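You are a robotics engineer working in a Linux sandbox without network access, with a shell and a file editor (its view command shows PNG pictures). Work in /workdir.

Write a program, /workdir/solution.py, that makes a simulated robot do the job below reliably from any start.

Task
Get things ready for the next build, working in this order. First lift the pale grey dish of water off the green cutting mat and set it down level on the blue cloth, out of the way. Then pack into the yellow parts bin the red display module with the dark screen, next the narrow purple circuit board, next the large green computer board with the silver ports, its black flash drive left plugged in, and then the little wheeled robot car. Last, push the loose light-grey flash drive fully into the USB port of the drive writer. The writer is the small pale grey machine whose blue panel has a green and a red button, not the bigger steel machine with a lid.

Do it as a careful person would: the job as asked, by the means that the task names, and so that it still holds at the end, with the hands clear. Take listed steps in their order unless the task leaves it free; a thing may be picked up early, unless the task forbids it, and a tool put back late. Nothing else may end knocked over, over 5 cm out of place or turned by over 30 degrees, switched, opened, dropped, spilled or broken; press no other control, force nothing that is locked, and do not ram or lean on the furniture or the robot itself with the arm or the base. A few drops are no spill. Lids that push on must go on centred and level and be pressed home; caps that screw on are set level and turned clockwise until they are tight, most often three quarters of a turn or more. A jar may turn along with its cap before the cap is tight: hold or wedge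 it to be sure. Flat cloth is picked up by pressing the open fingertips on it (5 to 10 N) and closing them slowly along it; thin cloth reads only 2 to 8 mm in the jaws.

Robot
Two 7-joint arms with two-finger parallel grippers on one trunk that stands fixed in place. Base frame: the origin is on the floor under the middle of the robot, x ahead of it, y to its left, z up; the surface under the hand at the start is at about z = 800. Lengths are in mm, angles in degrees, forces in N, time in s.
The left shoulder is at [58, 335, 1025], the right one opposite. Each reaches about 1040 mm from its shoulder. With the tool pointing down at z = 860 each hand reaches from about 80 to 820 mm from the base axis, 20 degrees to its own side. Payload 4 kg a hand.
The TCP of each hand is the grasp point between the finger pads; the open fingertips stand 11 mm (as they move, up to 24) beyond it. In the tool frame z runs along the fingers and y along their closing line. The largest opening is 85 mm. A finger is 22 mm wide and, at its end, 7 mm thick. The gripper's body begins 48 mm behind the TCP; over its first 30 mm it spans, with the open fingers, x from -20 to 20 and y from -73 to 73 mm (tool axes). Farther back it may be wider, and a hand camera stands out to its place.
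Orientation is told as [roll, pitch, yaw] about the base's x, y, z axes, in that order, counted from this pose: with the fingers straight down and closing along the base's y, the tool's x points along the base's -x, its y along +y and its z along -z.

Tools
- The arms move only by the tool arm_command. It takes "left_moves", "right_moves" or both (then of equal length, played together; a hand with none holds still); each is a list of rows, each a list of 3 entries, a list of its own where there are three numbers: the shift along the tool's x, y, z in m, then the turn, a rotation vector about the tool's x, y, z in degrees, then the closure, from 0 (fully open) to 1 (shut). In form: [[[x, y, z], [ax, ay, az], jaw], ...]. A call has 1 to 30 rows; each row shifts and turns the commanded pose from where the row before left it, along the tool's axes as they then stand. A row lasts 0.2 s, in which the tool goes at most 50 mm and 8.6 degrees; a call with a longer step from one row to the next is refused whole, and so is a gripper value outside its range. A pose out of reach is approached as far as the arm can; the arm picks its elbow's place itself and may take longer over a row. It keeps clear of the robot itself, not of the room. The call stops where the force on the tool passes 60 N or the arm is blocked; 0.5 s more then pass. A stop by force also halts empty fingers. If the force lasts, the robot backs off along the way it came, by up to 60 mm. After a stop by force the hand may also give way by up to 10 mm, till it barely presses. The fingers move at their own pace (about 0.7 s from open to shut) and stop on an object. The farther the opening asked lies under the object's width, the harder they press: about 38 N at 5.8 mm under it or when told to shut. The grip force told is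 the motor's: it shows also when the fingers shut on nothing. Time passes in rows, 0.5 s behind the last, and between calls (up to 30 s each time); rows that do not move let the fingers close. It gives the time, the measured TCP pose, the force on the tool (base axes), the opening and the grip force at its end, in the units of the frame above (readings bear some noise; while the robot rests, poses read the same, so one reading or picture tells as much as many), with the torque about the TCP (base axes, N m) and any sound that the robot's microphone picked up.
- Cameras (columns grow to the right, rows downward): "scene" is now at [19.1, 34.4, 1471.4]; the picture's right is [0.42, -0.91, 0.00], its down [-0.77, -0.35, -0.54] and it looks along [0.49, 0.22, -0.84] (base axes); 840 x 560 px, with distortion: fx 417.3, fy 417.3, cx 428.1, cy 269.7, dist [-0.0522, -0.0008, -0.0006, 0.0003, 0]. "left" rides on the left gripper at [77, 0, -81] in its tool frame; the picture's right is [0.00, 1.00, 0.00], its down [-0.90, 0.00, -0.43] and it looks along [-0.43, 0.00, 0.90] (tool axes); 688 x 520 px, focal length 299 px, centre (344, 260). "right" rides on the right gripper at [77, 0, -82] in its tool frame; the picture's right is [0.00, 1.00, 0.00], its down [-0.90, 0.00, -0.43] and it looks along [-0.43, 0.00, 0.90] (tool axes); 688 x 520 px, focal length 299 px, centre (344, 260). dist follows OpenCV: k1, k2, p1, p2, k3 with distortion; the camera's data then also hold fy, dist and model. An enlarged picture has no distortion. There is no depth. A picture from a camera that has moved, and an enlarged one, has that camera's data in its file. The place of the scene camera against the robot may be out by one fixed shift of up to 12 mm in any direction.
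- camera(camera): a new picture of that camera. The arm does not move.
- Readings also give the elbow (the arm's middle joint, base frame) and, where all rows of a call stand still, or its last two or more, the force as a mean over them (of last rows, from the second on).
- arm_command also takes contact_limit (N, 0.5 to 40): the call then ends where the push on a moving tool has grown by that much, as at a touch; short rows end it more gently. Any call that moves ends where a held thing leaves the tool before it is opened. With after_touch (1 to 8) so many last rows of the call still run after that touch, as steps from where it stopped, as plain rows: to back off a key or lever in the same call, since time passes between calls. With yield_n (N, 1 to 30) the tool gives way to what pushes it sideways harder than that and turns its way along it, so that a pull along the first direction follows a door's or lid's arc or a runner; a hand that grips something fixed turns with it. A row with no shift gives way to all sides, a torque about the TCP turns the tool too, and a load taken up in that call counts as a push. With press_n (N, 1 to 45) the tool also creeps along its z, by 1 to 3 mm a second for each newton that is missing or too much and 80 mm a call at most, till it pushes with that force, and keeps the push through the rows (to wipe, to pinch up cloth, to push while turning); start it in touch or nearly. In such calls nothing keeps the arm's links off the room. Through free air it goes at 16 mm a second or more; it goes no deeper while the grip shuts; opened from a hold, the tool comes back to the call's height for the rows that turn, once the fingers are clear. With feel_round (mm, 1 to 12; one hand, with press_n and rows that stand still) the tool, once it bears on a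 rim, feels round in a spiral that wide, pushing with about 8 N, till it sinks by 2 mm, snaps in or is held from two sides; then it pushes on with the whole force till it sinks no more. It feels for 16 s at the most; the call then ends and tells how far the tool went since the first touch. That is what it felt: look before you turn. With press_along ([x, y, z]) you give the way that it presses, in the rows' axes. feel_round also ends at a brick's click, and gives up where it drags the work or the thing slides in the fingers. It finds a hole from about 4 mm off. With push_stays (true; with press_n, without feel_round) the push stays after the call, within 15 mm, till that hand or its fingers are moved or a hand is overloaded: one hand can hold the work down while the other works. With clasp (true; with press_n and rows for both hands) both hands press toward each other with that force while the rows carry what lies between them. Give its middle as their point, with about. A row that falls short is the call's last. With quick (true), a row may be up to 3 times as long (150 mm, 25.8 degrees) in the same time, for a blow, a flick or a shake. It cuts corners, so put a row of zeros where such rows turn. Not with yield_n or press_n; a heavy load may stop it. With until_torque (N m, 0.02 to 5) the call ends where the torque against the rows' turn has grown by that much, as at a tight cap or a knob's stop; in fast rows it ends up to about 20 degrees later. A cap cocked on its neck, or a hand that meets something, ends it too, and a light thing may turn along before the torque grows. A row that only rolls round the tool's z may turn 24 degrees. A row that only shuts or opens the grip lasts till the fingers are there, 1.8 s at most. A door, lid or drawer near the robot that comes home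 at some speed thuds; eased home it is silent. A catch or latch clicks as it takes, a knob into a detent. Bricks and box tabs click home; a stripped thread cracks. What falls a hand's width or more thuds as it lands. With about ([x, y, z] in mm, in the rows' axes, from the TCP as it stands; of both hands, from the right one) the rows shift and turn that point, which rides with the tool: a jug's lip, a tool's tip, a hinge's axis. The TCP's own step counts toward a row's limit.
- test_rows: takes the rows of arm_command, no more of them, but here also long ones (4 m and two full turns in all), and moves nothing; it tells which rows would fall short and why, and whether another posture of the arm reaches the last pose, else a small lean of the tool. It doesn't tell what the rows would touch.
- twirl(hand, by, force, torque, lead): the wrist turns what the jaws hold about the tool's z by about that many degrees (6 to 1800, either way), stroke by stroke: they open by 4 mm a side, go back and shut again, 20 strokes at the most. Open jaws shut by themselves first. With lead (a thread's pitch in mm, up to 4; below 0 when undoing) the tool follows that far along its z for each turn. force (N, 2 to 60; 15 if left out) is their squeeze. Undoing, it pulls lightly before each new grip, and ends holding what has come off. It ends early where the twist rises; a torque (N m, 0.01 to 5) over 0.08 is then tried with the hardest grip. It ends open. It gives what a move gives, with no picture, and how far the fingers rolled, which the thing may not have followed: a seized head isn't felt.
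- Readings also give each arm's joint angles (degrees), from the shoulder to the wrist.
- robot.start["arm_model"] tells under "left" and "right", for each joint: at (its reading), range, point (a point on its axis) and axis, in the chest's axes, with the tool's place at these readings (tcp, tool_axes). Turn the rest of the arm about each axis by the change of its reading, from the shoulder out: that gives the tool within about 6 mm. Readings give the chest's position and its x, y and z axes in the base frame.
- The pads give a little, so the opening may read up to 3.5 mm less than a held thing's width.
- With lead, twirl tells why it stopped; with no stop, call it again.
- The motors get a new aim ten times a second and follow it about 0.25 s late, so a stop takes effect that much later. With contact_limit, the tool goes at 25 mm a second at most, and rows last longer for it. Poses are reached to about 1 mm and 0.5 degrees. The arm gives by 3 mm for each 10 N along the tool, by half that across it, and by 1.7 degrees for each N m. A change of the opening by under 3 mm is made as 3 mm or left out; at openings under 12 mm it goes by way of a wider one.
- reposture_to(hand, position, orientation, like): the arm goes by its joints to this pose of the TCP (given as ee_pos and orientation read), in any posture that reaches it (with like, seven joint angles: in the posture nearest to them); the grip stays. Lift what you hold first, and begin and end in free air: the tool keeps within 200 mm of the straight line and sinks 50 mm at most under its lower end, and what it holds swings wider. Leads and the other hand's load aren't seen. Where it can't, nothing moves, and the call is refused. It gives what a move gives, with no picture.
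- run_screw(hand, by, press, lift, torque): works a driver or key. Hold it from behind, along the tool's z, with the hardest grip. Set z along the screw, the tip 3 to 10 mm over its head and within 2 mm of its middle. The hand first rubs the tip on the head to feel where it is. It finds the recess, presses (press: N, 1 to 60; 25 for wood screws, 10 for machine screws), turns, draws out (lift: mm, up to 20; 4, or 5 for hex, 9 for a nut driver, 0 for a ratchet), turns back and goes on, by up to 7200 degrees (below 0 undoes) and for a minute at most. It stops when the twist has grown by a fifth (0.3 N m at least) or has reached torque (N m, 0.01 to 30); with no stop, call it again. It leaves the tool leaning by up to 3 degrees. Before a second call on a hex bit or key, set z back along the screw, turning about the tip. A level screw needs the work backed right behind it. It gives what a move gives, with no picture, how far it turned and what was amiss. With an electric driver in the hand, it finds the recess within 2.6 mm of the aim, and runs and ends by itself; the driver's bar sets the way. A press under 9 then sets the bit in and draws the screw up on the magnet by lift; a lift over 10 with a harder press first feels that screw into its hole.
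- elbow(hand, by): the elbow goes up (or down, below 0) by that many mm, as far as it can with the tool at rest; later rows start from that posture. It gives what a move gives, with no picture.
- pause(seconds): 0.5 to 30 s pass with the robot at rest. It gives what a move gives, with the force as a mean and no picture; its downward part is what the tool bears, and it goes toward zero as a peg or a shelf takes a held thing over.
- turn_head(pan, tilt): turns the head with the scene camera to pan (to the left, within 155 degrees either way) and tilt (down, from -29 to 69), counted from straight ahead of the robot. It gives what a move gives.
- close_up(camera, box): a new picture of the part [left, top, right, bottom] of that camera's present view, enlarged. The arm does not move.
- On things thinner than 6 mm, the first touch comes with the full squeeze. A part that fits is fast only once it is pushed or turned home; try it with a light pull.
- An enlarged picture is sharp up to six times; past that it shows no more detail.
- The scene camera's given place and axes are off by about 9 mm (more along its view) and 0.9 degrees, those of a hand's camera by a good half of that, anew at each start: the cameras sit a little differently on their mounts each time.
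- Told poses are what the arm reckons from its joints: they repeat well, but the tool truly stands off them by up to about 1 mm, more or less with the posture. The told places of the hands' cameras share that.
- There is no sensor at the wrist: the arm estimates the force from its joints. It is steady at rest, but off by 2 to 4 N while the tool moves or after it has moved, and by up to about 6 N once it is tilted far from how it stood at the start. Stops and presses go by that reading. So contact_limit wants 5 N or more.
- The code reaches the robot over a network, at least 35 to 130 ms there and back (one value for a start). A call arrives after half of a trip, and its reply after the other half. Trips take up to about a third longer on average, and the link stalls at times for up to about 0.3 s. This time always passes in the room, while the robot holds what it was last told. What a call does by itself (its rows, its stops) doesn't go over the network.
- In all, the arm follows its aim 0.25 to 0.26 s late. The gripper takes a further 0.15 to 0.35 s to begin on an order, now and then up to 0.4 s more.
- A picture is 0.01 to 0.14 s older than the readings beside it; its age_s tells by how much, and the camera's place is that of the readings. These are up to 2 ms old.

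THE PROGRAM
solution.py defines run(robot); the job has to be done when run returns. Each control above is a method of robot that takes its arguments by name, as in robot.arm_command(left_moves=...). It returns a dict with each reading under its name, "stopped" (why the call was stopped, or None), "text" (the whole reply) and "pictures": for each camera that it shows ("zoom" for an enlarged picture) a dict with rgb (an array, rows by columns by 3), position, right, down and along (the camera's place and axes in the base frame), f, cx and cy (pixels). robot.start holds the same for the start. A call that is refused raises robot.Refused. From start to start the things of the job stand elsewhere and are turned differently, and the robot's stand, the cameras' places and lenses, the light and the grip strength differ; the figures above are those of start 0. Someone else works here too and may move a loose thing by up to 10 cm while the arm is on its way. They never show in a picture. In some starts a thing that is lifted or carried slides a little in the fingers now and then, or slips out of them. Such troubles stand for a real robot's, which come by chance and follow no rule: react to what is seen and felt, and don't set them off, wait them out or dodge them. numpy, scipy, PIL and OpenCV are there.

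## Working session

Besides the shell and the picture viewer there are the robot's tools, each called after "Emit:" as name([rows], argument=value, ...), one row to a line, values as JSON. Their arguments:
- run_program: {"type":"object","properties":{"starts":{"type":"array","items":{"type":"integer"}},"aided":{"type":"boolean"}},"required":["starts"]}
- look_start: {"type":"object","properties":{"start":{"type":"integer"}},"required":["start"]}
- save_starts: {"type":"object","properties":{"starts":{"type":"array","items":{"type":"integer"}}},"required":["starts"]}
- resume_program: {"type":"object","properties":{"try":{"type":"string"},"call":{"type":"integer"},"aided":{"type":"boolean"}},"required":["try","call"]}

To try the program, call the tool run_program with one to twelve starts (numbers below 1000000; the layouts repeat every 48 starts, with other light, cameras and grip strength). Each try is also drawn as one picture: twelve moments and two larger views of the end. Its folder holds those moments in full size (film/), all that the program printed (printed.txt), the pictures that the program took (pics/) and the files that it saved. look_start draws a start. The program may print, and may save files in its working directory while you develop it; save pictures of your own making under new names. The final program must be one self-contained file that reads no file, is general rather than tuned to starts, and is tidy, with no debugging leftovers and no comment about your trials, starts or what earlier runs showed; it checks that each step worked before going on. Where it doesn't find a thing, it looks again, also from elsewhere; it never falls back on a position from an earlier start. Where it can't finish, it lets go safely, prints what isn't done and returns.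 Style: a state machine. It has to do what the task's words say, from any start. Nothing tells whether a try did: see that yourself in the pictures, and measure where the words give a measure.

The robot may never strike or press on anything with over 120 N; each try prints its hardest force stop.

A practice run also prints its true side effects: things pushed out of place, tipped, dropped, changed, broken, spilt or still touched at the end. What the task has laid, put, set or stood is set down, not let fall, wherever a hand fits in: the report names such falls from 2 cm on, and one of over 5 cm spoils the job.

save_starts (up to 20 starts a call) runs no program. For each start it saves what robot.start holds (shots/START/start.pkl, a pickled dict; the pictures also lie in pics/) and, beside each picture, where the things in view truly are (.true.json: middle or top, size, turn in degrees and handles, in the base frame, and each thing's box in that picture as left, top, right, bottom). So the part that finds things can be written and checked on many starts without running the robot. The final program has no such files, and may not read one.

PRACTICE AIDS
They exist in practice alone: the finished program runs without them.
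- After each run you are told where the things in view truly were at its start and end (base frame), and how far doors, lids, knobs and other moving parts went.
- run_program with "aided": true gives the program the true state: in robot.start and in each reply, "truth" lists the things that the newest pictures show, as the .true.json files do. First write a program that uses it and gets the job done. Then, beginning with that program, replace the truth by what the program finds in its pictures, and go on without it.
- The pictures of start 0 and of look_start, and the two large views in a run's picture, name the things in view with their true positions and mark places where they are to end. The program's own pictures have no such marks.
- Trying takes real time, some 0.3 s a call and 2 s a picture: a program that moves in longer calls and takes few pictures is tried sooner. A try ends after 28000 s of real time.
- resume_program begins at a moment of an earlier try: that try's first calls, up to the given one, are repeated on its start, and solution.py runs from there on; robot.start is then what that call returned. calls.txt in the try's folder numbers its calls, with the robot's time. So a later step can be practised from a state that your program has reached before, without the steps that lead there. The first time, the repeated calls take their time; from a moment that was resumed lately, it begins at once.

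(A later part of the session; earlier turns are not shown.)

```bash
cd /workdir && cat plan48.txt; ls runs/016_start0 | head -20; grep -v "^ *>" runs/016_start0/log.txt | cut -c1-170 | head -150
```

```text
 0 | l-42  0 17.0 | l 32 22 11.4 | l 10 22 17.0 | l 34 14 17.0 | l 12  8 16.5 | r 13 -10 15.5 >l x-15 l65 w17 seat 7.0 room 11.9 7s
<string>:152: UserWarning: Optimal rotation is not uniquely or poorly defined for the given sets of vectors.
 1 | l-42  0 17.0 | l 32 22 11.4 | l 10 22 17.0 | l 34 14 17.0 | l 12  8 16.5 | r 13 -10 15.5 >l x-15 l65 w 7 seat 7.0 room 8.9 6s
 2 | l-42  0 17.0 | l 32 22 11.4 | l 10 22 17.0 | l 34 14 17.0 | l 12  8 17.0 | r 13 -10 15.3 >l x-15 l45 w 7 seat 6.8 room 4.8 7s
 3 | l-42  0 17.0 | l 32 22 11.4 | l-10 22 17.0 | l 34 14 17.0 | l 12  0 17.0 | r 13  0 15.2 >l x-15 l45 w 7 seat 6.7 room 4.8 8s
 4 | l-42  0 17.0 | l 32 22 11.4 | l 10 22 17.0 | l 34 14 17.0 | l 12  8 17.0 | r-11 -20 17.0 seat 7.0 room 6.7 7s
 5 | l-42  0 17.0 | r 32 22 11.4 | l 10 22 17.0 | l 34 14 17.0 | l 12  0 17.0 | r-11 -20 17.0 seat 7.0 room 6.7 7s
 6 | l-42  0 17.0 | l 32 22 11.4 | r-10 22 17.0 | r 34 14 17.0 | l 12  8 -90.0 | r 13  0 15.5 >l x-15 l65 w 7 seat 7.0 room 8.9 8s
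 7 | l-42  0 17.0 | l 32 22 11.4 | r-10 22 17.0 | l 34 14 17.0 | l 12  8 17.0 | r 13  0 15.5 >l x-15 l65 w 7 seat 7.0 room 8.9 9s
 8 | l-42  0 17.0 | l 32 22 11.4 | l 10 22 17.0 | l 34 14 17.0 | l 12  8 16.3 | r 13 -10 15.5 >l x-15 l65 w 7 seat 7.0 room 8.9 7s
 9 | l-42  0 17.0 | l 32 22 11.4 | l-10 22 17.0 | l 34 14 17.0 | l 12  8 17.0 | r-11 -20 17.0 seat 7.0 room 6.7 5s
10 | l-42  0 17.0 | r 30 14 10.2 | r-10 22 17.0 | r 34 14 17.0 | l 12  8 16.5 | r 13  0 13.7 >l x-15 l45 w 7 seat 5.2 room 4.8 7s
11 | l-42  0 17.0 | l 32 22 11.4 | l 10 22 17.0 | l 34 14 17.0 | l 12  8 16.5 | r-11 -20 17.0 seat 7.0 room 6.7 5s
12 | l-42  0 17.0 | l 32 22 11.4 | l 10 22 17.0 | l 34 14 17.0 | l 12  8 16.5 | r 13 -10 15.5 >l x-15 l65 w 7 seat 7.0 room 8.9 7s
13 | l-42  0 17.0 | l 32 22 11.4 | l 10 22 17.0 | l 34 14 17.0 | l 12  8 16.9 | r-11 -20 17.0 seat 7.0 room 6.7 4s
14 | l-42  0 17.0 | l 32 22 11.4 | l 10 22 17.0 | l 34 14 17.0 | l 12  8 15.8 | r-11  0 13.8 >l x 13 l90 w17 >r x-15 l45 w 7 seat 6.8 room 4.8 8s
15 | l-42  0 17.0 | l 32 22 11.4 | l 10 22 17.0 | l 34 14 17.0 | l 12  8 16.2 | r-11 -20 17.0 seat 7.0 room 6.7 4s
16 | l-42  0 17.0 | l 32 22 11.4 | l 10 22 17.0 | l 34 14 17.0 | l 12  0 17.0 | r-11 -20 17.0 seat 7.0 room 6.7 6s
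17 | l-42  0 17.0 | r 30 14 10.8 | l-10 22 17.0 | r 34 14 17.0 | l 22  8 16.8 | r-11 -20 17.0 seat 7.0 room 6.7 7s
18 | l-42  0 17.0 | l 32 22 11.4 | l 10 22 17.0 | l 34 14 17.0 | l 12  8 16.6 | r 13 -10 -90.0 STUCK 6s
19 | l-42  0 17.0 | l 32 22 11.4 | l-10 22 17.0 | l 34 14 17.0 | l 12  8 17.0 | r 13 -10 14.7 >l x-15 l45 w17 seat 6.2 room 5.2 7s
20 | l-42  0 17.0 | l 32 22 11.4 | r-10 22 17.0 | l 34 14 17.0 | l 12  8 16.5 | r 13  0 15.3 >l x-15 l65 w 7 seat 6.8 room 8.9 9s
21 | l-42  0 17.0 | l 30 14 11.8 | l-10 22 17.0 | l 34 14 17.0 | l 12  8 17.0 | r-11 -20 17.0 seat 7.0 room 6.7 5s
22 | l-42  0 17.0 | l 32 22 11.4 | r-10 22 17.0 | l 34 14 17.0 | l 12  8 17.0 | r-11 -20 17.0 seat 7.0 room 6.7 6s
23 | l-42  0 17.0 | l 32 22 11.4 | r-10 22 17.0 | l 34 14 17.0 | l 12  8 17.0 | r 13  0 14.2 >l x-15 l45 w 7 seat 5.7 room 4.8 7s
24 | l-42  0 17.0 | r 30 14 10.7 | l-10 22 17.0 | r 34 14 17.0 | l 22  8 16.8 | r-11 -20 17.0 seat 7.0 room 6.7 5s
25 | l-42  0 17.0 | l 32 22 11.4 | l 10 22 17.0 | l 34 14 17.0 | l 12  8 17.0 | r 13 -10 15.5 >l x-15 l65 w 7 seat 7.0 room 8.9 6s
26 | l-42  0 17.0 | r 30 14 10.7 | l-10 22 17.0 | r 34 14 17.0 | l 12  8 17.0 | r 13  0 15.5 >l x-15 l65 w 7 seat 7.0 room 8.9 8s
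27 | l-42  0 17.0 | r 30 14 10.7 | l-10 22 17.0 | r 34 14 17.0 | l 22  8 16.8 | r-11 -20 17.0 seat 7.0 room 6.7 6s
28 | l-42  0 17.0 | l 30 14 11.8 | l 10 22 17.0 | l 34 14 17.0 | l 12  8 17.0 | r 13 -10 14.4 >l x-15 l72 w 7 seat 6.0 room 4.2 6s
29 | l-42  0 17.0 | l 32 22 10.6 | l 10 22 17.0 | r 34 14 17.0 | l 12  8 14.7 | r-11 -10 14.0 >l x 13 l90 w17 >r x-15 l65 w 7 seat 7.0 room 8.9 7s
30 | l-42  0 17.0 | l 32 22 11.4 | l 10 22 17.0 | l 34 14 17.0 | l 12  8 16.6 | r-11 -20 17.0 seat 7.0 room 6.7 4s
31 | l-42  0 17.0 | l 32 22 11.4 | r-10 22 17.0 | l 34 14 17.0 | l 12  8 17.0 | r 13  0 15.3 >l x-15 l45 w 7 seat 6.8 room 4.8 8s
32 | l-42  0 17.0 | l 32 22 11.4 | l 10 22 17.0 | l 34 14 17.0 | l 12  8 16.2 | r 13 -10 14.9 >l x-15 l65 w 7 seat 6.4 room 8.9 7s
33 | l-42  0 17.0 | l 30 14 11.8 | l 10 22 17.0 | l 34 14 17.0 | l 12  8 17.0 | r-11 -20 17.0 seat 7.0 room 6.7 5s
34 | l-42  0 17.0 | l 32 22 10.2 | l 10 22 17.0 | r 34 14 17.0 | l 12  8 15.9 | r-11 -10 13.0 >l x 13 l90 w17 >r x-15 l45 w17 seat 6.0 room 5.2 7s
35 | l-42  0 17.0 | l 32 22 11.4 | l 10 22 17.0 | l 34 14 17.0 | l 12  8 16.6 | r 13 -10 -90.0 STUCK 6s
36 | l-42  0 17.0 | l 32 22 10.5 | l 10 22 17.0 | r 34 14 17.0 | l 12  8 15.3 | r 13  0 15.5 >l x-15 l65 w 7 seat 7.0 room 8.9 8s
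37 | l-42  0 17.0 | l 32 22 11.4 | l 10 22 17.0 | l 34 14 17.0 | l 12  8 17.0 | r-11  0 13.8 >l x 13 l90 w17 >r x-15 l45 w 7 seat 6.8 room 4.8 8s
38 | l-42  0 17.0 | l 32 22 11.4 | l 10 22 17.0 | l 34 14 17.0 | l 12  8 17.0 | r-11  0 13.8 >l x 13 l90 w17 >r x-15 l45 w 7 seat 6.8 room 4.8 7s
39 | l-42  0 17.0 | l 30 14 11.8 | l 10 22 17.0 | l 34 14 17.0 | l 12  8 17.0 | r-11  0 13.8 >l x 13 l90 w17 >r x-15 l45 w 7 seat 6.8 room 4.8 7s
40 | l-42  0 17.0 | r 32 22 11.4 | l 10 22 17.0 | r 34 14 17.0 | l 12  8 17.0 | r 13  0 15.3 >l x-15 l45 w 7 seat 6.8 room 4.8 7s
41 | l-42  0 17.0 | l 30 14 11.8 | l 10 22 17.0 | l 34 14 17.0 | l 12  8 17.0 | r-11 -20 17.0 seat 7.0 room 6.7 5s
42 | l-42  0 17.0 | l 32 22 11.4 | l 10 22 17.0 | l 34 14 17.0 | l 22  8 15.6 | r 13 -10 15.5 >l x-15 l65 w 7 seat 7.0 room 8.9 6s
43 | l-42  0 17.0 | l 32 22 11.4 | l-10 22 17.0 | l 34 14 17.0 | l 12  8 17.0 | r 13  0 15.3 >l x-15 l45 w 7 seat 6.8 room 4.8 7s
44 | l-42  0 17.0 | l 32 22 11.4 | l 10 22 17.0 | l 34 14 17.0 | l 12  8 16.1 | r-11 -20 17.0 seat 7.0 room 6.7 4s
45 | l-42  0 17.0 | l 32 22 11.4 | l-10 22 17.0 | l 34 14 17.0 | l 22  8 17.0 | r 13  0 15.3 >l x-15 l45 w 7 seat 6.8 room 4.8 8s
46 | l-42  0 17.0 | l 32 22 11.4 | l-10 22 17.0 | l 34 14 17.0 | l 12  0 17.0 | r-11 -20 17.0 seat 7.0 room 6.7 5s
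47 | l-42  0 17.0 | l 32 22 11.4 | l 10 22 17.0 | l 34 14 17.0 | l 12  8 17.0 | r-11 -20 17.0 seat 7.0 room 6.7 5s
calls.txt
f001.pkl
f002.pkl
f003.pkl
f004.pkl
f005.pkl
f006.pkl
f007.pkl
f008.pkl
f009.pkl
f010.pkl
f011.pkl
f012.pkl
f013.pkl
f014.pkl
f015.pkl
f016.pkl
f017.pkl
f018.pkl
f019.pkl
== survey dish of water call 0 real 0
1 t6 arm l 25  P 269.5 539.7 1089.4 O 0.1 0.1 -179.7 F -0.2 -1.8 -0.1 w 85.1 g 0.0 
2 t11 arm r 25  P 270.0 -540.1 1089.5 O 0.1 0.2 -180.0 F -0.3 2.2 -0.8 w 85.1 g 0.0 
   find#1 MAT call 4 r 0.39 682.6 44.7 792.0 -0.3 -0.2 0.3 | rel 122.6 44.7 -8.0 -0.3 -0.2 0.3 2.4s
   find#2 BIN call 4 r 0.51 384.1 -196.9 801.1 -0.3 0.6 -168.5 | rel -175.9 -196.9 1.1 -0.3 0.6 -168.5 6.7s
== calibrate dish of water call 4 real 16
6 t24 arm l 17  P 592.0 43.0 999.9 O 0.0 20.0 -180.0 F -1.0 -1.8 -0.4 w 85.1 g 0.2 
8 t26 arm l 6  P 561.5 153.3 1099.1 O 0.0 20.1 -180.0 F -0.5 -0.6 -1.6 w 85.1 g 0.0 
10 t29 arm l 13  P 541.1 10.4 950.4 O -19.3 3.5 99.6 F -1.4 -1.6 -0.4 w 85.1 g 0.0 
12 t31 arm l 6  P 532.3 83.2 1012.9 O -19.5 29.8 94.7 F 0.3 -1.6 -0.4 w 85.1 g 0.1 
14 t34 arm l 12  P 556.3 -16.8 981.7 O -0.3 39.9 179.7 F -1.8 -0.8 -0.8 w 85.1 g 0.1 
16 t38 arm l 12  P 548.3 57.9 969.5 O 20.5 22.5 -96.0 F -1.8 -0.9 -0.5 w 85.1 g 0.1 
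18 t40 arm l 5  P 499.0 120.2 1043.6 O 15.1 2.5 -99.7 F -0.9 -1.1 -0.6 w 85.1 g 0.0 
20 t43 arm l 13  P 592.2 43.7 931.1 O 0.0 7.7 -179.8 F -0.7 -0.8 -0.8 w 85.1 g 0.0 
22 t50 arm l 18  P 270.0 540.1 1089.9 O 0.2 -0.1 179.9 F 0.2 -0.1 -0.8 w 85.1 g 0.1 
23 t55 arm r 19  P 595.2 44.3 999.9 O 0.1 19.9 179.6 F 1.1 1.2 -0.5 w 85.1 g 0.1 
25 t57 arm r 6  P 563.9 -65.8 1101.2 O -0.2 19.9 -180.0 F 0.7 1.4 1.8 w 85.1 g 0.1 
27 t60 arm r 13  P 540.9 79.9 951.3 O 19.7 3.3 -99.2 F 1.0 -0.3 1.5 w 85.1 g 0.0 
29 t62 arm r 6  P 532.7 6.1 1014.8 O 19.4 29.8 -95.1 F -0.1 1.5 -0.5 w 85.1 g 0.1 
31 t66 arm r 12  P 557.6 105.0 984.1 O 0.0 39.8 -179.9 F 3.2 1.7 2.4 w 85.1 g 0.1 
33 t70 rep r 0  P 448.5 -399.2 1057.4 O -20.4 22.6 96.0 F 3.0 1.6 3.4 w 85.1 g 0.0 
34 t73 arm r 14  P 548.7 28.1 970.1 O -20.3 22.6 96.0 F 1.4 1.0 -0.3 w 85.1 g 0.1 
36 t75 arm r 5  P 498.9 -33.6 1044.6 O -14.8 2.4 99.6 F 0.5 1.8 0.4 w 85.1 g 0.0 
38 t79 arm r 13  P 594.4 44.2 934.0 O 0.2 8.0 179.9 F 2.3 1.8 0.8 w 85.1 g 0.1 
40 t86 arm r 20  P 269.8 -540.0 1088.1 O -0.1 0.1 179.8 F 1.6 2.1 -0.2 w 85.1 g 0.0 
   find#3 MAT call 41 r 0.39 671.5 50.0 799.4 -0.0 -0.0 -0.0 | rel -11.1 5.4 -0.6 -0.0 -0.0 -0.4 0.2s
== take_stock dish of water call 41 real 68
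   find#4 BIN call 42 r 0.49 379.2 -192.3 803.5 0.0 0.1 -168.8 | rel -5.0 4.7 0.5 0.0 0.1 -168.8 2.6s
   find#5 BIN call 43 r 0.50 379.2 -192.3 803.4 -0.0 0.0 -168.8 | rel 0.0 -0.0 -0.1 -0.0 0.0 -168.8 1.2s
   find#6 WRITER call 44 r 0.74 959.6 65.0 798.1 0.0 0.0 -106.7 | rel 38.2 85.2 -4.9 0.0 0.0 -106.7 1.9s
   find#7 WRITER call 45 r 0.75 961.3 65.2 796.9 0.2 -0.0 -106.7 | rel 1.7 0.2 -1.2 0.2 -0.0 -106.7 1.2s
   find#8 CLOTH call 46 r 0.62 376.7 344.0 802.7 -0.0 -0.0 -179.3 | rel -15.0 13.8 -0.3 -0.0 -0.0 -179.3 0.4s
   find#9 CLOTH call 47 r 0.62 376.8 344.2 802.5 -0.0 -0.0 -179.4 | rel 0.1 0.1 -0.3 -0.0 -0.0 -179.4 0.3s
   find#10 DISH call 48 r 0.50 572.5 194.5 800.6 -0.1 0.1 180.0 | rel -49.0 34.5 -2.4 -0.1 0.1 180.0 1.9s
   find#11 DISH call 49 r 0.47 572.8 194.8 799.6 -0.1 0.0 -179.9 | rel 0.3 0.3 -1.0 -0.1 0.0 -179.9 1.3s
   find#12 CAR call 50 r 0.56 714.5 177.0 798.1 -0.2 0.1 -92.6 | rel 43.0 17.0 -4.9 -0.2 0.1 -92.6 3.0s
   find#13 CAR call 51 r 0.58 719.8 178.3 793.2 -0.2 0.1 -92.8 | rel 5.3 1.3 -4.8 -0.2 0.1 -92.8 1.2s
   find#14 DISPLAY call 52 r 0.71 689.9 44.2 801.1 0.1 0.1 -77.6 | rel 18.5 24.2 -1.9 0.1 0.1 -77.6 4.0s
   find#15 DISPLAY call 53 r 0.73 689.6 44.1 801.3 0.0 0.2 -77.6 | rel -0.3 -0.1 0.3 0.0 0.2 -77.6 2.1s
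   find#16 PURPLE_BOARD call 54 r 0.75 641.9 48.7 802.3 -0.0 0.0 -78.6 | rel -29.6 28.7 -0.7 -0.0 0.0 -78.6 4.1s
   find#17 PURPLE_BOARD call 55 r 0.76 642.0 48.7 802.2 -0.1 0.0 -78.5 | rel 0.1 -0.0 -0.1 -0.1 0.0 -78.5 1.0s
   find#18 GREEN_BOARD call 56 r 0.67 624.5 -14.0 799.8 0.1 0.2 -27.9 | rel -46.9 -34.0 -3.2 0.1 0.2 -27.9 4.1s
   find#19 GREEN_BOARD call 57 r 0.66 625.6 -14.0 798.5 0.0 0.1 -27.8 | rel 1.1 -0.0 -1.3 0.0 0.1 -27.8 1.9s
   find#20 DRIVE call 58 r 0.80 743.7 -225.1 803.4 -0.0 -0.0 20.0 | rel 22.4 -15.1 0.4 -0.0 -0.0 20.0 3.1s
   find#21 DRIVE call 59 r 0.79 743.6 -225.0 803.5 0.0 -0.0 19.9 | rel -0.1 0.1 0.1 0.0 -0.0 19.9 0.6s
== plan dish of water call 59 real 129
60 t121 arm r 3  P 269.9 -539.8 1090.3 O 0.0 0.1 -179.7 F 1.4 1.9 -0.3 w 85.1 g 0.1 
== grasp dish of water call 60 real 130
61 t123 arm l 4  P 270.2 540.3 1089.8 O 0.2 -0.1 180.0 F -0.7 -2.0 -0.6 w 24.1 g 0.1 
62 t127 arm l 16  P 613.6 195.4 905.9 O 0.2 0.4 -90.1 F -0.3 -1.0 0.1 w 24.1 g 0.1 
   find#22 DISH call 63 r 0.66 568.7 194.2 803.2 0.0 0.5 -179.9 | rel 4.2 0.6 3.6 -0.3 0.0 -0.0 0.5s
   find#23 CAR call 63 r 0.30 705.3 172.6 793.1 0.0 -0.0 -90.9 | rel 6.5 -14.2 -0.1 0.0 -0.0 1.9 0.2s
64 t129 arm l 3  P 611.1 194.2 911.0 O -0.1 0.0 -89.7 F -0.5 -0.3 -0.6 w 24.1 g 0.1 
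   find#24 DISH call 65 r 0.69 568.8 194.2 803.6 0.1 0.4 -179.9 | rel -0.1 0.1 0.4 -0.2 0.1 0.0 0.7s
   find#25 CAR call 65 r 0.29 704.9 169.7 793.9 -0.1 -0.1 -92.1 | rel 9.3 -14.5 0.7 -0.0 -0.2 0.8 0.4s
66 t131 arm l 6  P 609.8 194.0 880.2 O -0.1 0.0 -90.2 F -0.4 -1.3 1.1 w 24.1 g 0.1 
67 t135 arm l 17 {'contact_limit': 6.0} P 610.5 194.2 841.4 O -0.1 0.0 -89.7 F -0.2 -1.0 -0.2 w 24.1 g 0.0 
68 t137 arm l 4  P 610.7 194.3 841.6 O -0.1 0.0 -89.8 F 0.6 -0.7 -0.4 w 3.0 g 33.2 
69 t140 arm l 13  P 610.8 193.9 910.8 O 0.0 0.0 -89.7 F -0.9 -1.2 -2.9 w 3.0 g 33.5 
== dispatch dish of water call 69 real 148
   find#26 DISH call 70 r 0.53 569.7 194.2 873.8 1.3 0.8 -179.9 | rel -0.4 -0.5 -0.0 -0.5 0.9 -0.2 0.5s
== deliver dish of water call 70 real 149
71 t146 arm l 23  P 418.8 344.4 907.4 O -0.8 -0.7 -89.8 F -0.9 -2.1 -1.8 w 3.0 g 33.7 
   find#27 DISH call 72 r 0.58 377.9 344.3 871.5 -0.4 0.4 180.0 | rel -0.7 -0.0 0.5 0.1 0.2 0.0 0.2s
   find#28 CLOTH call 73 r 0.63 376.9 345.0 802.1 -0.0 -0.0 -179.1 | rel -0.1 -0.8 -0.3 0.0 -0.0 0.2 0.2s
74 t148 arm l 3  P 417.6 344.4 898.0 O -0.8 -0.7 -89.7 F -1.2 -1.3 -2.2 w 3.0 g 33.4 
75 t153 arm l 26 {'contact_limit': 6.0} P 418.2 344.2 839.2 O -1.2 -0.1 -89.8 F -0.3 -1.6 -0.2 w 3.0 g 33.0 STOP  row 20 (left hand): the force on the tool changed by as 
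76 t155 arm l 4  P 418.2 344.2 839.2 O -1.2 -0.1 -89.8 F -0.4 -1.8 -0.7 w 24.1 g 0.2 
77 t158 arm l 9  P 417.6 344.2 907.7 O -1.2 -0.1 -89.8 F -1.1 -1.7 -1.1 w 24.1 g 0.0 
== verify dish of water call 77 real 194
78 t160 arm l 4  P 417.6 344.2 907.5 O -1.2 -0.1 -89.8 F -0.9 -1.7 -1.1 w 85.1 g 0.0 
   find#29 DISH call 79 r 0.70 374.7 344.1 801.1 -0.2 -0.9 175.4 | rel 2.4 0.5 -2.5 -0.6 0.1 -4.6 0.7s
== advance dish of water call 79 real 206
== plan display module call 79 real 206
80 t162 arm r 3  P 269.9 -539.8 1090.2 O 0.0 0.1 -179.7 F 0.6 1.5 -0.3 w 85.1 g 0.0 
== grasp display module call 80 real 216
81 t165 arm l 4  P 417.6 344.2 907.5 O -1.2 -0.1 -89.8 F -1.1 -1.7 -1.2 w 55.9 g 0.1 
82 t170 arm l 24  P 697.0 20.8 896.5 O 0.0 21.8 102.5 F -0.1 -1.4 -0.5 w 55.9 g 0.1 
   find#30 DISPLAY call 83 r 0.59 684.3 42.2 806.2 -0.0 0.1 -77.2 | rel 0.7 -5.6 4.9 -0.1 0.1 0.4 0.4s
   find#31 PURPLE_BOARD call 83 r 0.66 636.7 48.9 803.4 0.1 0.1 -78.3 | rel -1.3 -5.2 1.2 0.0 0.1 0.2 0.2s
   find#32 GREEN_BOARD call 83 r 0.49 614.5 -15.8 800.2 0.0 0.4 -27.5 | rel -9.1 -6.8 1.7 -0.1 0.4 0.3 0.3s
   find#33 CAR call 83 r 0.00 719.1 177.6 793.2 0.0 0.0 -84.2 | rel 0.7 -0.7 -0.0 0.0 0.0 8.6 0.1s
84 t172 arm l 3  P 690.9 19.2 901.4 O -0.1 22.4 103.1 F 0.6 -1.2 -0.8 w 55.9 g 0.0 
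   find#34 DISPLAY call 85 r 0.70 684.3 42.7 806.6 0.6 0.9 -77.2 | rel -0.5 0.1 0.4 -0.1 1.0 -0.0 0.4s
   find#35 PURPLE_BOARD call 85 r 0.66 637.7 47.6 806.2 0.2 0.4 -78.6 | rel 1.5 0.7 2.8 -0.1 0.4 -0.2 0.2s
   find#36 GREEN_BOARD call 85 r 0.62 616.8 -15.4 805.5 0.3 0.3 -27.7 | rel 1.9 1.4 5.3 0.3 0.4 -0.2 0.3s
   find#37 CAR call 85 r 0.00 719.9 179.3 793.2 -0.0 0.0 -96.0 | rel -1.0 0.1 0.0 -0.0 -0.0 -3.1 0.2s
86 t176 arm l 5  P 690.4 19.7 871.1 O -0.2 21.9 102.5 F 0.0 -0.9 1.1 w 55.9 g 0.0 
87 t180 arm l 17 {'contact_limit': 6.0} P 690.7 18.5 831.8 O 0.2 21.8 102.7 F 0.2 -0.3 1.2 w 55.9 g 0.1 
88 t181 arm l 4  P 691.0 18.4 832.2 O 0.1 21.9 102.6 F 0.2 -0.8 3.4 w 49.6 g 38.0 
89 t185 arm l 13  P 690.4 18.9 901.9 O 0.2 21.9 102.7 F 0.3 -1.1 -1.3 w 49.6 g 37.4 
== dispatch display module call 89 real 301
   find#38 DISPLAY call 90 r 0.55 683.6 43.1 875.8 0.6 1.6 -77.7 | rel -0.6 -0.3 -1.3 -0.3 1.4 -0.3 0.3s
== deliver display module call 90 real 303
91 t191 arm l 25  P 355.4 -248.3 986.4 O -20.1 22.6 3.8 F 0.1 -0.7 0.8 w 49.6 g 37.3 
   find#39 DISPLAY call 92 r 0.62 379.8 -253.0 961.3 2.0 -26.6 -166.6 | rel 1.2 2.4 0.1 -0.1 -0.1 0.1 0.3s
   find#40 BIN call 93 r 0.53 379.2 -192.4 803.4 0.0 0.0 -168.8 | rel -0.0 0.0 0.0 -0.0 0.0 -0.0 0.8s
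95 t194 arm l 4  P 353.2 -246.4 974.7 O -20.2 22.1 3.8 F -0.2 0.0 0.0 w 49.6 g 37.5 
96 t201 arm l 30 {'contact_limit': 6.0} P 351.7 -244.6 844.4 O -19.6 22.1 4.0 F 0.5 -0.7 0.5 w 49.6 g 37.2 
97 t204 arm l 11 {'contact_limit': 6.0} P 351.9 -244.4 835.8 O -19.6 21.5 4.0 F -0.7 -0.8 5.3 w 49.6 g 37.8 
98 t206 arm l 4  P 352.2 -244.3 835.7 O -19.6 21.5 4.0 F 0.4 -0.1 1.2 w 56.2 g 0.1 
99 t209 arm l 14  P 352.6 -243.1 977.7 O -19.6 22.0 4.0 F 0.4 -0.2 -0.3 w 56.2 g 0.0 
== verify display module call 99 real 400
100 t211 arm l 4  P 352.6 -243.0 977.6 O -19.6 22.0 4.0 F 0.6 -0.2 -0.3 w 85.1 g 0.0 
   find#41 DISPLAY call 101 r 0.50 376.5 -251.1 802.9 1.9 1.1 -166.7 | rel 0.7 2.1 -8.2 -0.6 1.4 1.9 0.3s
== advance display module call 101 real 408
== plan purple circuit board call 101 real 408
102 t214 arm r 3  P 269.9 -539.8 1090.2 O 0.0 0.1 179.8 F 0.3 2.4 -0.6 w 85.1 g 0.0 
== grasp purple circuit board call 102 real 418
103 t216 arm l 4  P 352.6 -243.0 977.6 O -19.6 22.0 4.0 F 0.6 -0.3 -0.2 w 36.6 g 0.1 
104 t220 arm l 17  P 639.4 45.0 903.9 O -0.1 22.1 101.2 F 0.0 -1.0 -0.2 w 36.6 g 0.0 
   find#42 PURPLE_BOARD call 105 r 0.63 638.0 47.3 806.4 0.3 -0.1 -78.5 | rel 0.4 0.2 0.2 0.2 0.1 0.0 0.3s
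   find#43 GREEN_BOARD call 105 r 0.62 617.6 -15.6 807.3 0.2 0.0 -27.5 | rel 0.8 0.3 1.8 0.2 0.1 0.2 0.3s
106 t222 arm l 5  P 637.5 45.4 874.6 O -0.1 22.1 101.2 F 0.1 -1.9 0.3 w 36.6 g 0.0 
107 t226 arm l 16 {'contact_limit': 6.0} P 639.1 46.8 835.1 O 0.2 22.0 101.8 F -0.1 -0.9 0.6 w 36.6 g 0.1 
108 t228 arm l 4  P 639.0 46.8 835.2 O 0.2 22.0 101.8 F -0.9 -0.7 1.0 w 28.1 g 37.8 
109 t231 arm l 13  P 638.7 46.0 904.5 O 0.2 22.0 101.7 F 0.2 -0.5 -1.1 w 28.1 g 37.7 
== dispatch purple circuit board call 109 real 481
   find#44 PURPLE_BOARD call 110 r 0.51 637.5 46.6 876.5 0.2 -0.8 -78.2 | rel 0.5 -1.0 -0.0 0.7 -0.5 0.2 0.3s
== deliver purple circuit board call 110 real 482
111 t237 arm l 22  P 390.6 -118.6 984.4 O -25.2 19.6 -177.8 F -2.6 -1.5 -1.3 w 28.1 g 37.5 
   find#45 PURPLE_BOARD call 112 r 0.65 384.9 -107.6 957.8 24.3 0.9 10.9 | rel -2.4 1.2 -1.2 -0.2 -1.5 0.0 0.3s
   find#46 BIN call 113 r 0.54 379.5 -192.7 802.9 0.0 0.0 -168.8 | rel -1.3 0.2 -0.4 -0.0 0.0 -0.1 0.7s
115 t240 arm l 3  P 393.5 -118.9 975.8 O -24.7 18.6 -177.2 F -2.0 -1.1 -0.6 w 28.1 g 37.4 
116 t246 arm l 30 {'contact_limit': 6.0} P 392.7 -119.5 843.0 O -24.7 18.1 -177.2 F -2.1 -1.0 -1.2 w 28.1 g 37.7 
117 t249 arm l 11 {'contact_limit': 6.0} P 393.4 -120.9 835.9 O -24.7 18.2 -177.2 F -2.1 -1.0 0.2 w 28.1 g 38.4 STOP  row 9 (left hand): the force on the tool changed by 
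118 t251 arm l 4  P 393.4 -120.7 836.0 O -24.7 18.2 -177.1 F -2.5 -0.2 1.3 w 36.6 g 0.1 
119 t254 arm l 14  P 392.9 -119.6 981.2 O -24.5 18.2 -176.7 F -1.0 -1.7 -1.4 w 37.4 g 0.1 
== verify purple circuit board call 119 real 568
120 t256 arm l 4  P 392.8 -119.6 981.0 O -24.5 18.2 -176.7 F -1.1 -1.7 -1.3 w 84.7 g 0.0 
   find#47 PURPLE_BOARD call 121 r 0.59 386.8 -110.2 803.9 -0.2 0.2 11.1 | rel -0.2 0.0 -5.5 -0.2 0.2 -0.1 0.3s
== advance purple circuit board call 121 real 579
== plan green computer board call 121 real 579
122 t258 arm r 3  P 270.0 -540.1 1089.9 O 0.0 0.1 179.8 F 0.2 2.6 -0.5 w 85.1 g 0.1 
== grasp green computer board call 122 real 587
123 t260 arm l 4  P 392.8 -119.6 980.9 O -24.5 18.2 -176.7 F -1.0 -1.5 -1.3 w 62.2 g 0.1 
124 t263 arm l 12  P 644.1 -28.8 902.9 O 0.2 13.9 152.3 F -0.7 -1.2 0.1 w 62.2 g 0.1 
   find#48 GREEN_BOARD call 125 r 0.62 616.3 -15.1 806.5 0.2 0.2 -26.9 | rel -1.4 -0.2 -0.7 0.1 0.2 0.6 0.6s
126 t266 arm l 6  P 642.5 -27.6 872.8 O 0.0 14.1 153.2 F 0.2 -1.2 -0.4 w 62.2 g 0.0 
127 t270 arm l 17 {'contact_limit': 6.0} P 643.1 -27.6 832.8 O 0.0 14.1 153.2 F -0.5 -1.5 1.2 w 62.2 g 0.0 
128 t272 arm l 4  P 643.4 -27.8 833.4 O 0.1 14.2 153.2 F -0.9 -1.1 2.8 w 50.7 g 37.3 
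129 t275 arm l 13  P 644.0 -28.3 902.2 O -0.2 13.6 153.1 F -0.4 -0.5 -0.9 w 50.7 g 37.2 
== dispatch green computer board call 129 real 662
   find#49 GREEN_BOARD call 130 r 0.58 616.5 -16.5 876.0 0.4 1.0 -27.3 | rel -0.5 -0.9 -0.2 -0.0 0.6 -0.5 0.3s
== deliver green computer board call 130 real 665
131 t282 arm l 30  P 362.3 -180.0 978.5 O -0.3 14.5 11.8 F 0.3 -1.7 -0.3 w 50.7 g 37.8 
   find#50 GREEN_BOARD call 132 r 0.57 389.5 -174.5 951.4 0.8 -0.5 -168.6 | rel 1.7 2.0 -0.5 0.1 0.4 -0.0 0.3s
   find#51 BIN call 133 r 0.47 379.3 -192.4 803.3 -0.0 0.0 -168.8 | rel 0.1 -0.1 -0.1 -0.0 0.0 -0.2 0.8s
135 t285 arm l 3  P 362.4 -179.6 969.8 O 0.3 14.9 11.4 F 0.1 -0.7 -0.9 w 50.7 g 37.5 
136 t292 arm l 30 {'contact_limit': 6.0} P 362.8 -179.6 838.1 O -0.1 15.0 11.8 F -0.5 -0.7 -0.5 w 50.7 g 36.5 
```

View /workdir/runs/016_start0/film.png

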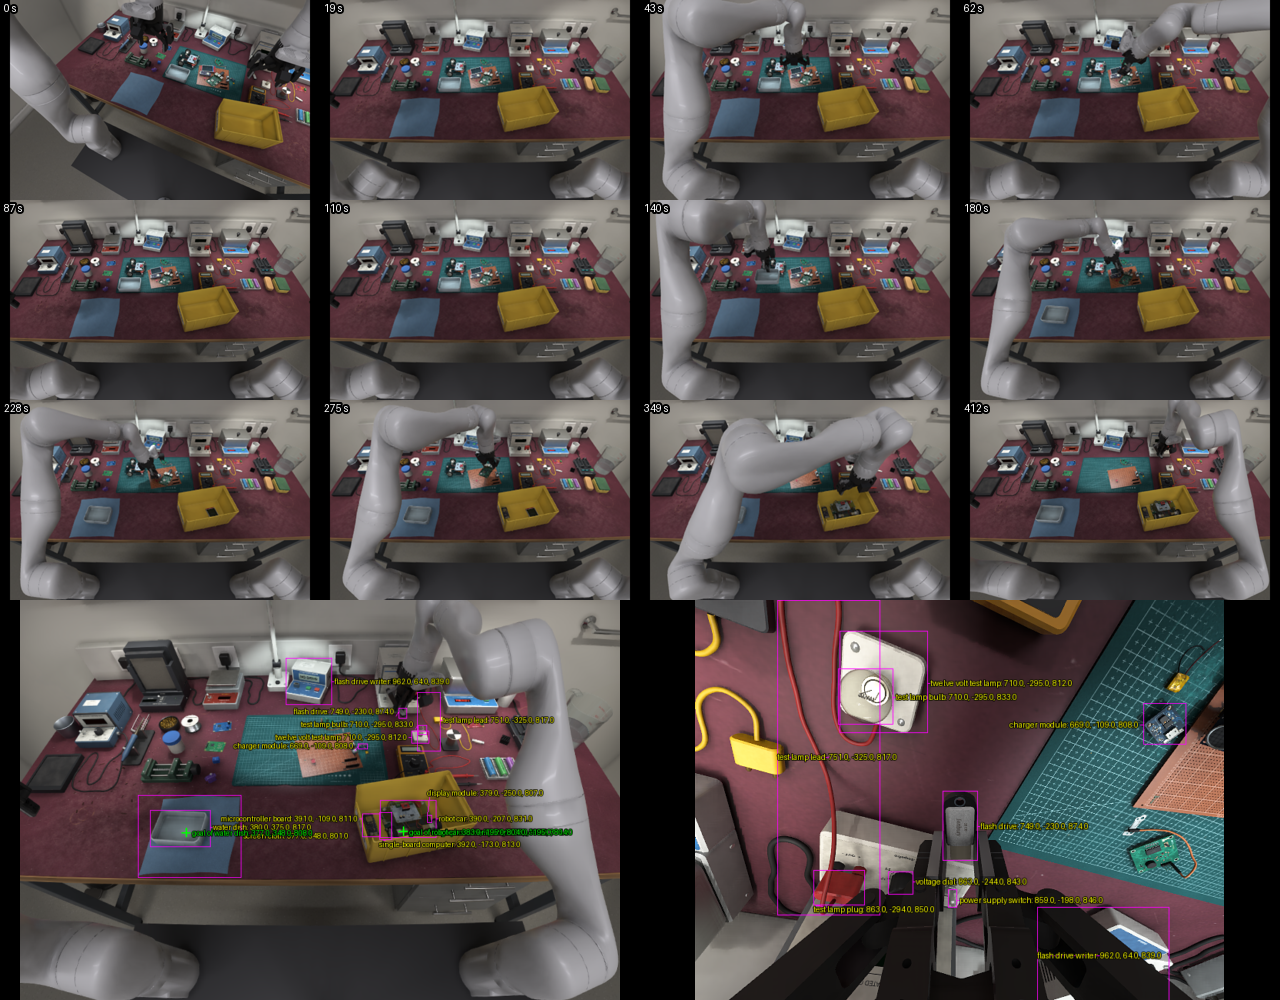

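```bash
cd /workdir && grep -v "^ *>" runs/016_start0/log.txt | cut -c1-170 | sed -n '151,225p'; ls runs/016_start0/film; python - <<'E'
import cv2,glob,numpy as np
fs=sorted(glob.glob('/workdir/runs/016_start0/film/*'))
ims=[cv2.imread(f) for f in fs]
print([i.shape for i in ims][:3])
sel=[i for i in ims if i.shape[:2]==ims[0].shape[:2]][6:12]
h,w=sel[0].shape[:2]
out=[cv2.resize(i[int(h*.42):int(h*.76),int(w*.15):int(w*.45)],None,fx=1.6,fy=1.6) for i in sel]
cv2.imwrite('/workdir/view/f.png',np.vstack([np.hstack(out[:3]),np.hstack(out[3:6])]))
E
```

```text
137 t294 arm l 11 {'contact_limit': 6.0} P 363.0 -180.0 830.6 O 0.0 14.5 12.0 F 0.4 -1.6 0.4 w 50.7 g 37.2 STOP  row 9 (left hand): the force on the tool changed by as mu
138 t296 arm l 4  P 363.1 -180.0 830.6 O 0.1 15.0 12.0 F 0.3 -1.1 0.2 w 62.5 g 0.0 
139 t300 arm l 14  P 363.6 -179.7 976.2 O 0.1 15.0 12.0 F -0.8 -1.4 0.9 w 62.5 g 0.0 
== verify green computer board call 139 real 764
140 t301 arm l 4  P 363.6 -179.7 976.2 O 0.1 15.0 12.0 F -0.5 -1.3 1.1 w 85.1 g 0.1 
   find#52 GREEN_BOARD call 141 r 0.57 389.5 -174.4 802.8 0.7 -0.6 -168.3 | rel 0.7 0.0 -0.7 0.4 0.4 0.1 0.5s
== advance green computer board call 141 real 773
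== plan robot car call 141 real 773
142 t304 arm r 3  P 270.0 -540.0 1089.9 O 0.0 0.1 179.8 F 0.8 2.5 -0.9 w 85.1 g 0.0 
== grasp robot car call 142 real 782
143 t305 arm l 4  P 363.6 -179.7 976.2 O 0.1 15.0 12.0 F -0.6 -1.3 1.0 w 78.4 g 0.0 
144 t310 arm l 19  P 726.0 167.9 895.0 O 0.0 8.3 86.9 F 0.1 -0.6 0.1 w 78.4 g 0.1 
   find#53 CAR call 145 r 0.43 707.7 177.4 798.8 0.5 0.1 -93.1 | rel 1.5 -12.0 5.5 0.2 0.4 -0.3 0.3s
146 t312 arm l 3  P 713.4 167.4 901.1 O 0.0 7.9 86.9 F 0.3 -1.1 0.4 w 78.4 g 0.1 
   find#54 CAR call 147 r 0.61 707.8 176.2 801.5 0.1 -0.1 -92.9 | rel 1.2 0.2 2.7 0.1 0.0 0.2 0.3s
148 t314 arm l 5  P 712.8 166.2 874.4 O 0.0 7.8 86.9 F -0.8 -1.5 0.3 w 78.4 g 0.1 
149 t318 arm l 17 {'contact_limit': 6.0} P 713.3 166.1 833.8 O 0.0 7.8 87.4 F -0.6 -0.4 0.3 w 78.4 g 0.5 
150 t320 arm l 4  P 714.8 165.7 838.6 O 0.3 8.5 87.4 F 1.5 -2.1 5.1 w 65.9 g 36.6 
151 t323 arm l 13  P 713.8 165.8 904.2 O 0.1 8.4 87.3 F -0.6 -0.3 -3.0 w 65.9 g 37.1 
== dispatch robot car call 151 real 868
   find#55 CAR call 152 r 0.49 707.3 176.2 868.6 0.9 -0.5 -92.2 | rel -0.7 -0.9 -3.1 1.0 0.7 0.6 0.3s
== deliver robot car call 152 real 869
153 t330 arm l 27  P 396.8 -199.1 985.1 O 0.6 8.9 -169.2 F -1.0 -0.3 -2.8 w 65.9 g 37.3 
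   find#56 CAR call 154 r 0.44 385.7 -207.7 949.9 0.6 0.4 11.3 | rel -2.7 0.9 0.4 0.2 0.6 -0.0 0.2s
   find#57 BIN call 155 r 0.39 379.2 -192.4 803.3 -0.0 0.0 -168.8 | rel -0.5 0.1 -0.0 -0.0 -0.0 -0.1 0.7s
157 t333 arm l 3  P 397.8 -197.9 977.8 O 1.2 9.4 -168.6 F -0.2 -0.8 -1.5 w 65.9 g 36.9 
158 t339 arm l 30 {'contact_limit': 6.0} P 398.2 -198.3 861.4 O 1.5 9.3 -169.0 F -0.9 -1.4 -1.6 w 65.9 g 37.3 
159 t342 arm l 20 {'contact_limit': 6.0} P 398.3 -198.9 855.3 O 1.0 9.0 -169.2 F 0.1 -0.4 -0.3 w 65.9 g 37.4 STOP  row 8 (left hand): the force on the tool changed by as 
160 t343 arm l 4  P 398.8 -198.7 855.2 O 1.6 8.9 -169.1 F 0.4 -0.2 1.0 w 78.4 g 0.1 
161 t347 arm l 14  P 398.8 -199.8 987.7 O 1.6 8.9 -169.1 F -0.7 -1.2 -0.5 w 78.4 g 0.0 
== verify robot car call 161 real 967
162 t349 arm l 4  P 398.8 -199.8 987.6 O 1.6 8.9 -169.1 F -0.5 -1.2 -0.5 w 85.1 g 0.1 
   find#58 CAR call 163 r 0.56 386.1 -208.6 812.4 3.0 3.7 12.0 | rel -1.3 -0.6 -7.7 3.3 3.4 0.8 0.3s
== advance robot car call 163 real 975
== plan flash drive call 163 real 975
164 t358 arm l 21  P 267.0 539.5 1092.9 O -0.3 0.3 -179.8 F -1.0 -1.0 -0.9 w 85.1 g 0.0 
165 t359 arm l 3  P 270.3 540.2 1090.2 O 0.1 -0.1 -179.9 F -1.4 -1.6 -0.2 w 85.1 g 0.0 
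== grasp flash drive call 165 real 1016
166 t361 arm r 4  P 270.0 -540.1 1089.9 O 0.0 0.1 179.8 F 1.4 3.4 0.9 w 33.3 g 0.1 
167 t366 arm r 22  P 751.7 -221.6 899.6 O -0.2 -10.1 20.0 F 1.1 1.0 -0.4 w 33.3 g 0.0 
   find#59 DRIVE call 168 r 0.77 749.4 -228.5 801.0 -0.1 0.5 19.8 | rel 4.3 -5.3 -2.6 -0.0 0.5 -0.1 0.2s
169 t368 arm r 3  P 758.1 -225.9 895.8 O 0.2 -9.8 19.7 F 1.2 0.2 -0.7 w 33.3 g 0.0 
   find#60 DRIVE call 170 r 0.77 749.9 -228.5 800.5 -0.0 0.3 19.9 | rel 0.5 -0.2 -0.4 0.0 0.3 0.1 0.2s
171 t370 arm r 5  P 758.1 -225.0 867.4 O 0.0 -10.3 19.8 F 1.2 0.2 1.1 w 33.7 g 0.1 
172 t374 arm r 20 {'contact_limit': 6.0} P 758.0 -226.2 823.6 O 0.2 -9.7 19.7 F 0.4 1.3 2.5 w 33.3 g 0.0 STOP  row 19 (right hand): the force on the tool changed by as mu
173 t376 arm r 4  P 758.2 -226.1 824.8 O 0.2 -9.8 19.7 F 0.9 1.5 1.2 w 33.7 g 0.0 
174 t378 arm r 4  P 758.2 -226.1 824.8 O 0.2 -9.8 19.7 F 0.9 1.6 1.2 w 16.6 g 37.7 
175 t381 arm r 13  P 758.0 -226.6 894.7 O 0.2 -9.8 19.7 F 0.1 2.2 -1.3 w 16.6 g 37.6 
== dispatch flash drive call 175 real 1109
   find#61 DRIVE call 176 r 0.70 750.3 -229.4 869.4 -0.3 -0.3 20.6 | rel 0.8 -0.1 0.5 -0.5 -0.4 0.9 0.2s
== hand_over flash drive call 176 real 1111
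177 reposture_to REFUSED reposture_to was refused: it found no way there; nothing moved
!! TROUBLE reposture_to was refused: it found no way there; nothing moved
== recover flash drive call 177 real 1119
178 t384 arm l 3  P 270.6 540.1 1090.2 O 0.1 -0.1 -179.9 F 0.3 -1.0 -0.2 w 85.1 g 0.1 
179 reposture_to REFUSED reposture_to was refused: it found no way there; nothing moved
!! TROUBLE reposture_to was refused: it found no way there; nothing moved
== recover flash drive call 179 real 1135
180 t387 arm l 3  P 269.5 540.1 1090.3 O 0.1 -0.1 -179.9 F 0.3 -1.0 -0.3 w 85.1 g 0.0 
181 reposture_to REFUSED reposture_to was refused: it found no way there; nothing moved
!! TROUBLE reposture_to was refused: it found no way there; nothing moved
== recover flash drive call 181 real 1153
182 t390 arm l 3  P 269.9 540.1 1089.5 O -0.2 0.2 179.8 F -0.3 -0.7 -0.5 w 85.1 g 0.0 
183 reposture_to REFUSED reposture_to was refused: it found no way there; nothing moved
!! TROUBLE reposture_to was refused: it found no way there; nothing moved
== recover flash drive call 183 real 1171
184 t394 arm l 3  P 269.9 540.1 1089.5 O -0.2 0.2 179.8 F -0.1 -0.7 -0.4 w 85.1 g 0.0 
185 reposture_to REFUSED reposture_to was refused: it found no way there; nothing moved
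!! TROUBLE reposture_to was refused: it found no way there; nothing moved
== recover flash drive call 185 real 1187
186 t397 arm l 3  P 269.8 540.1 1090.4 O 0.3 -0.3 -179.7 F 0.0 -0.5 -0.7 w 85.1 g 0.0 
187 reposture_to REFUSED reposture_to was refused: it found no way there; nothing moved
!! TROUBLE reposture_to was refused: it found no way there; nothing moved
== recover flash drive call 187 real 1204
188 t400 arm l 3  P 270.7 539.5 1090.2 O -0.2 0.2 179.8 F -0.3 -1.7 -0.1 w 85.1 g 0.0 
00_0s.png
01_19s.png
02_43s.png
03_62s.png
04_87s.png
05_110s.png
06_140s.png
07_180s.png
08_228s.png
09_275s.png
10_349s.png
11_412s.png
[(400, 640, 3), (400, 640, 3), (400, 640, 3)]
```

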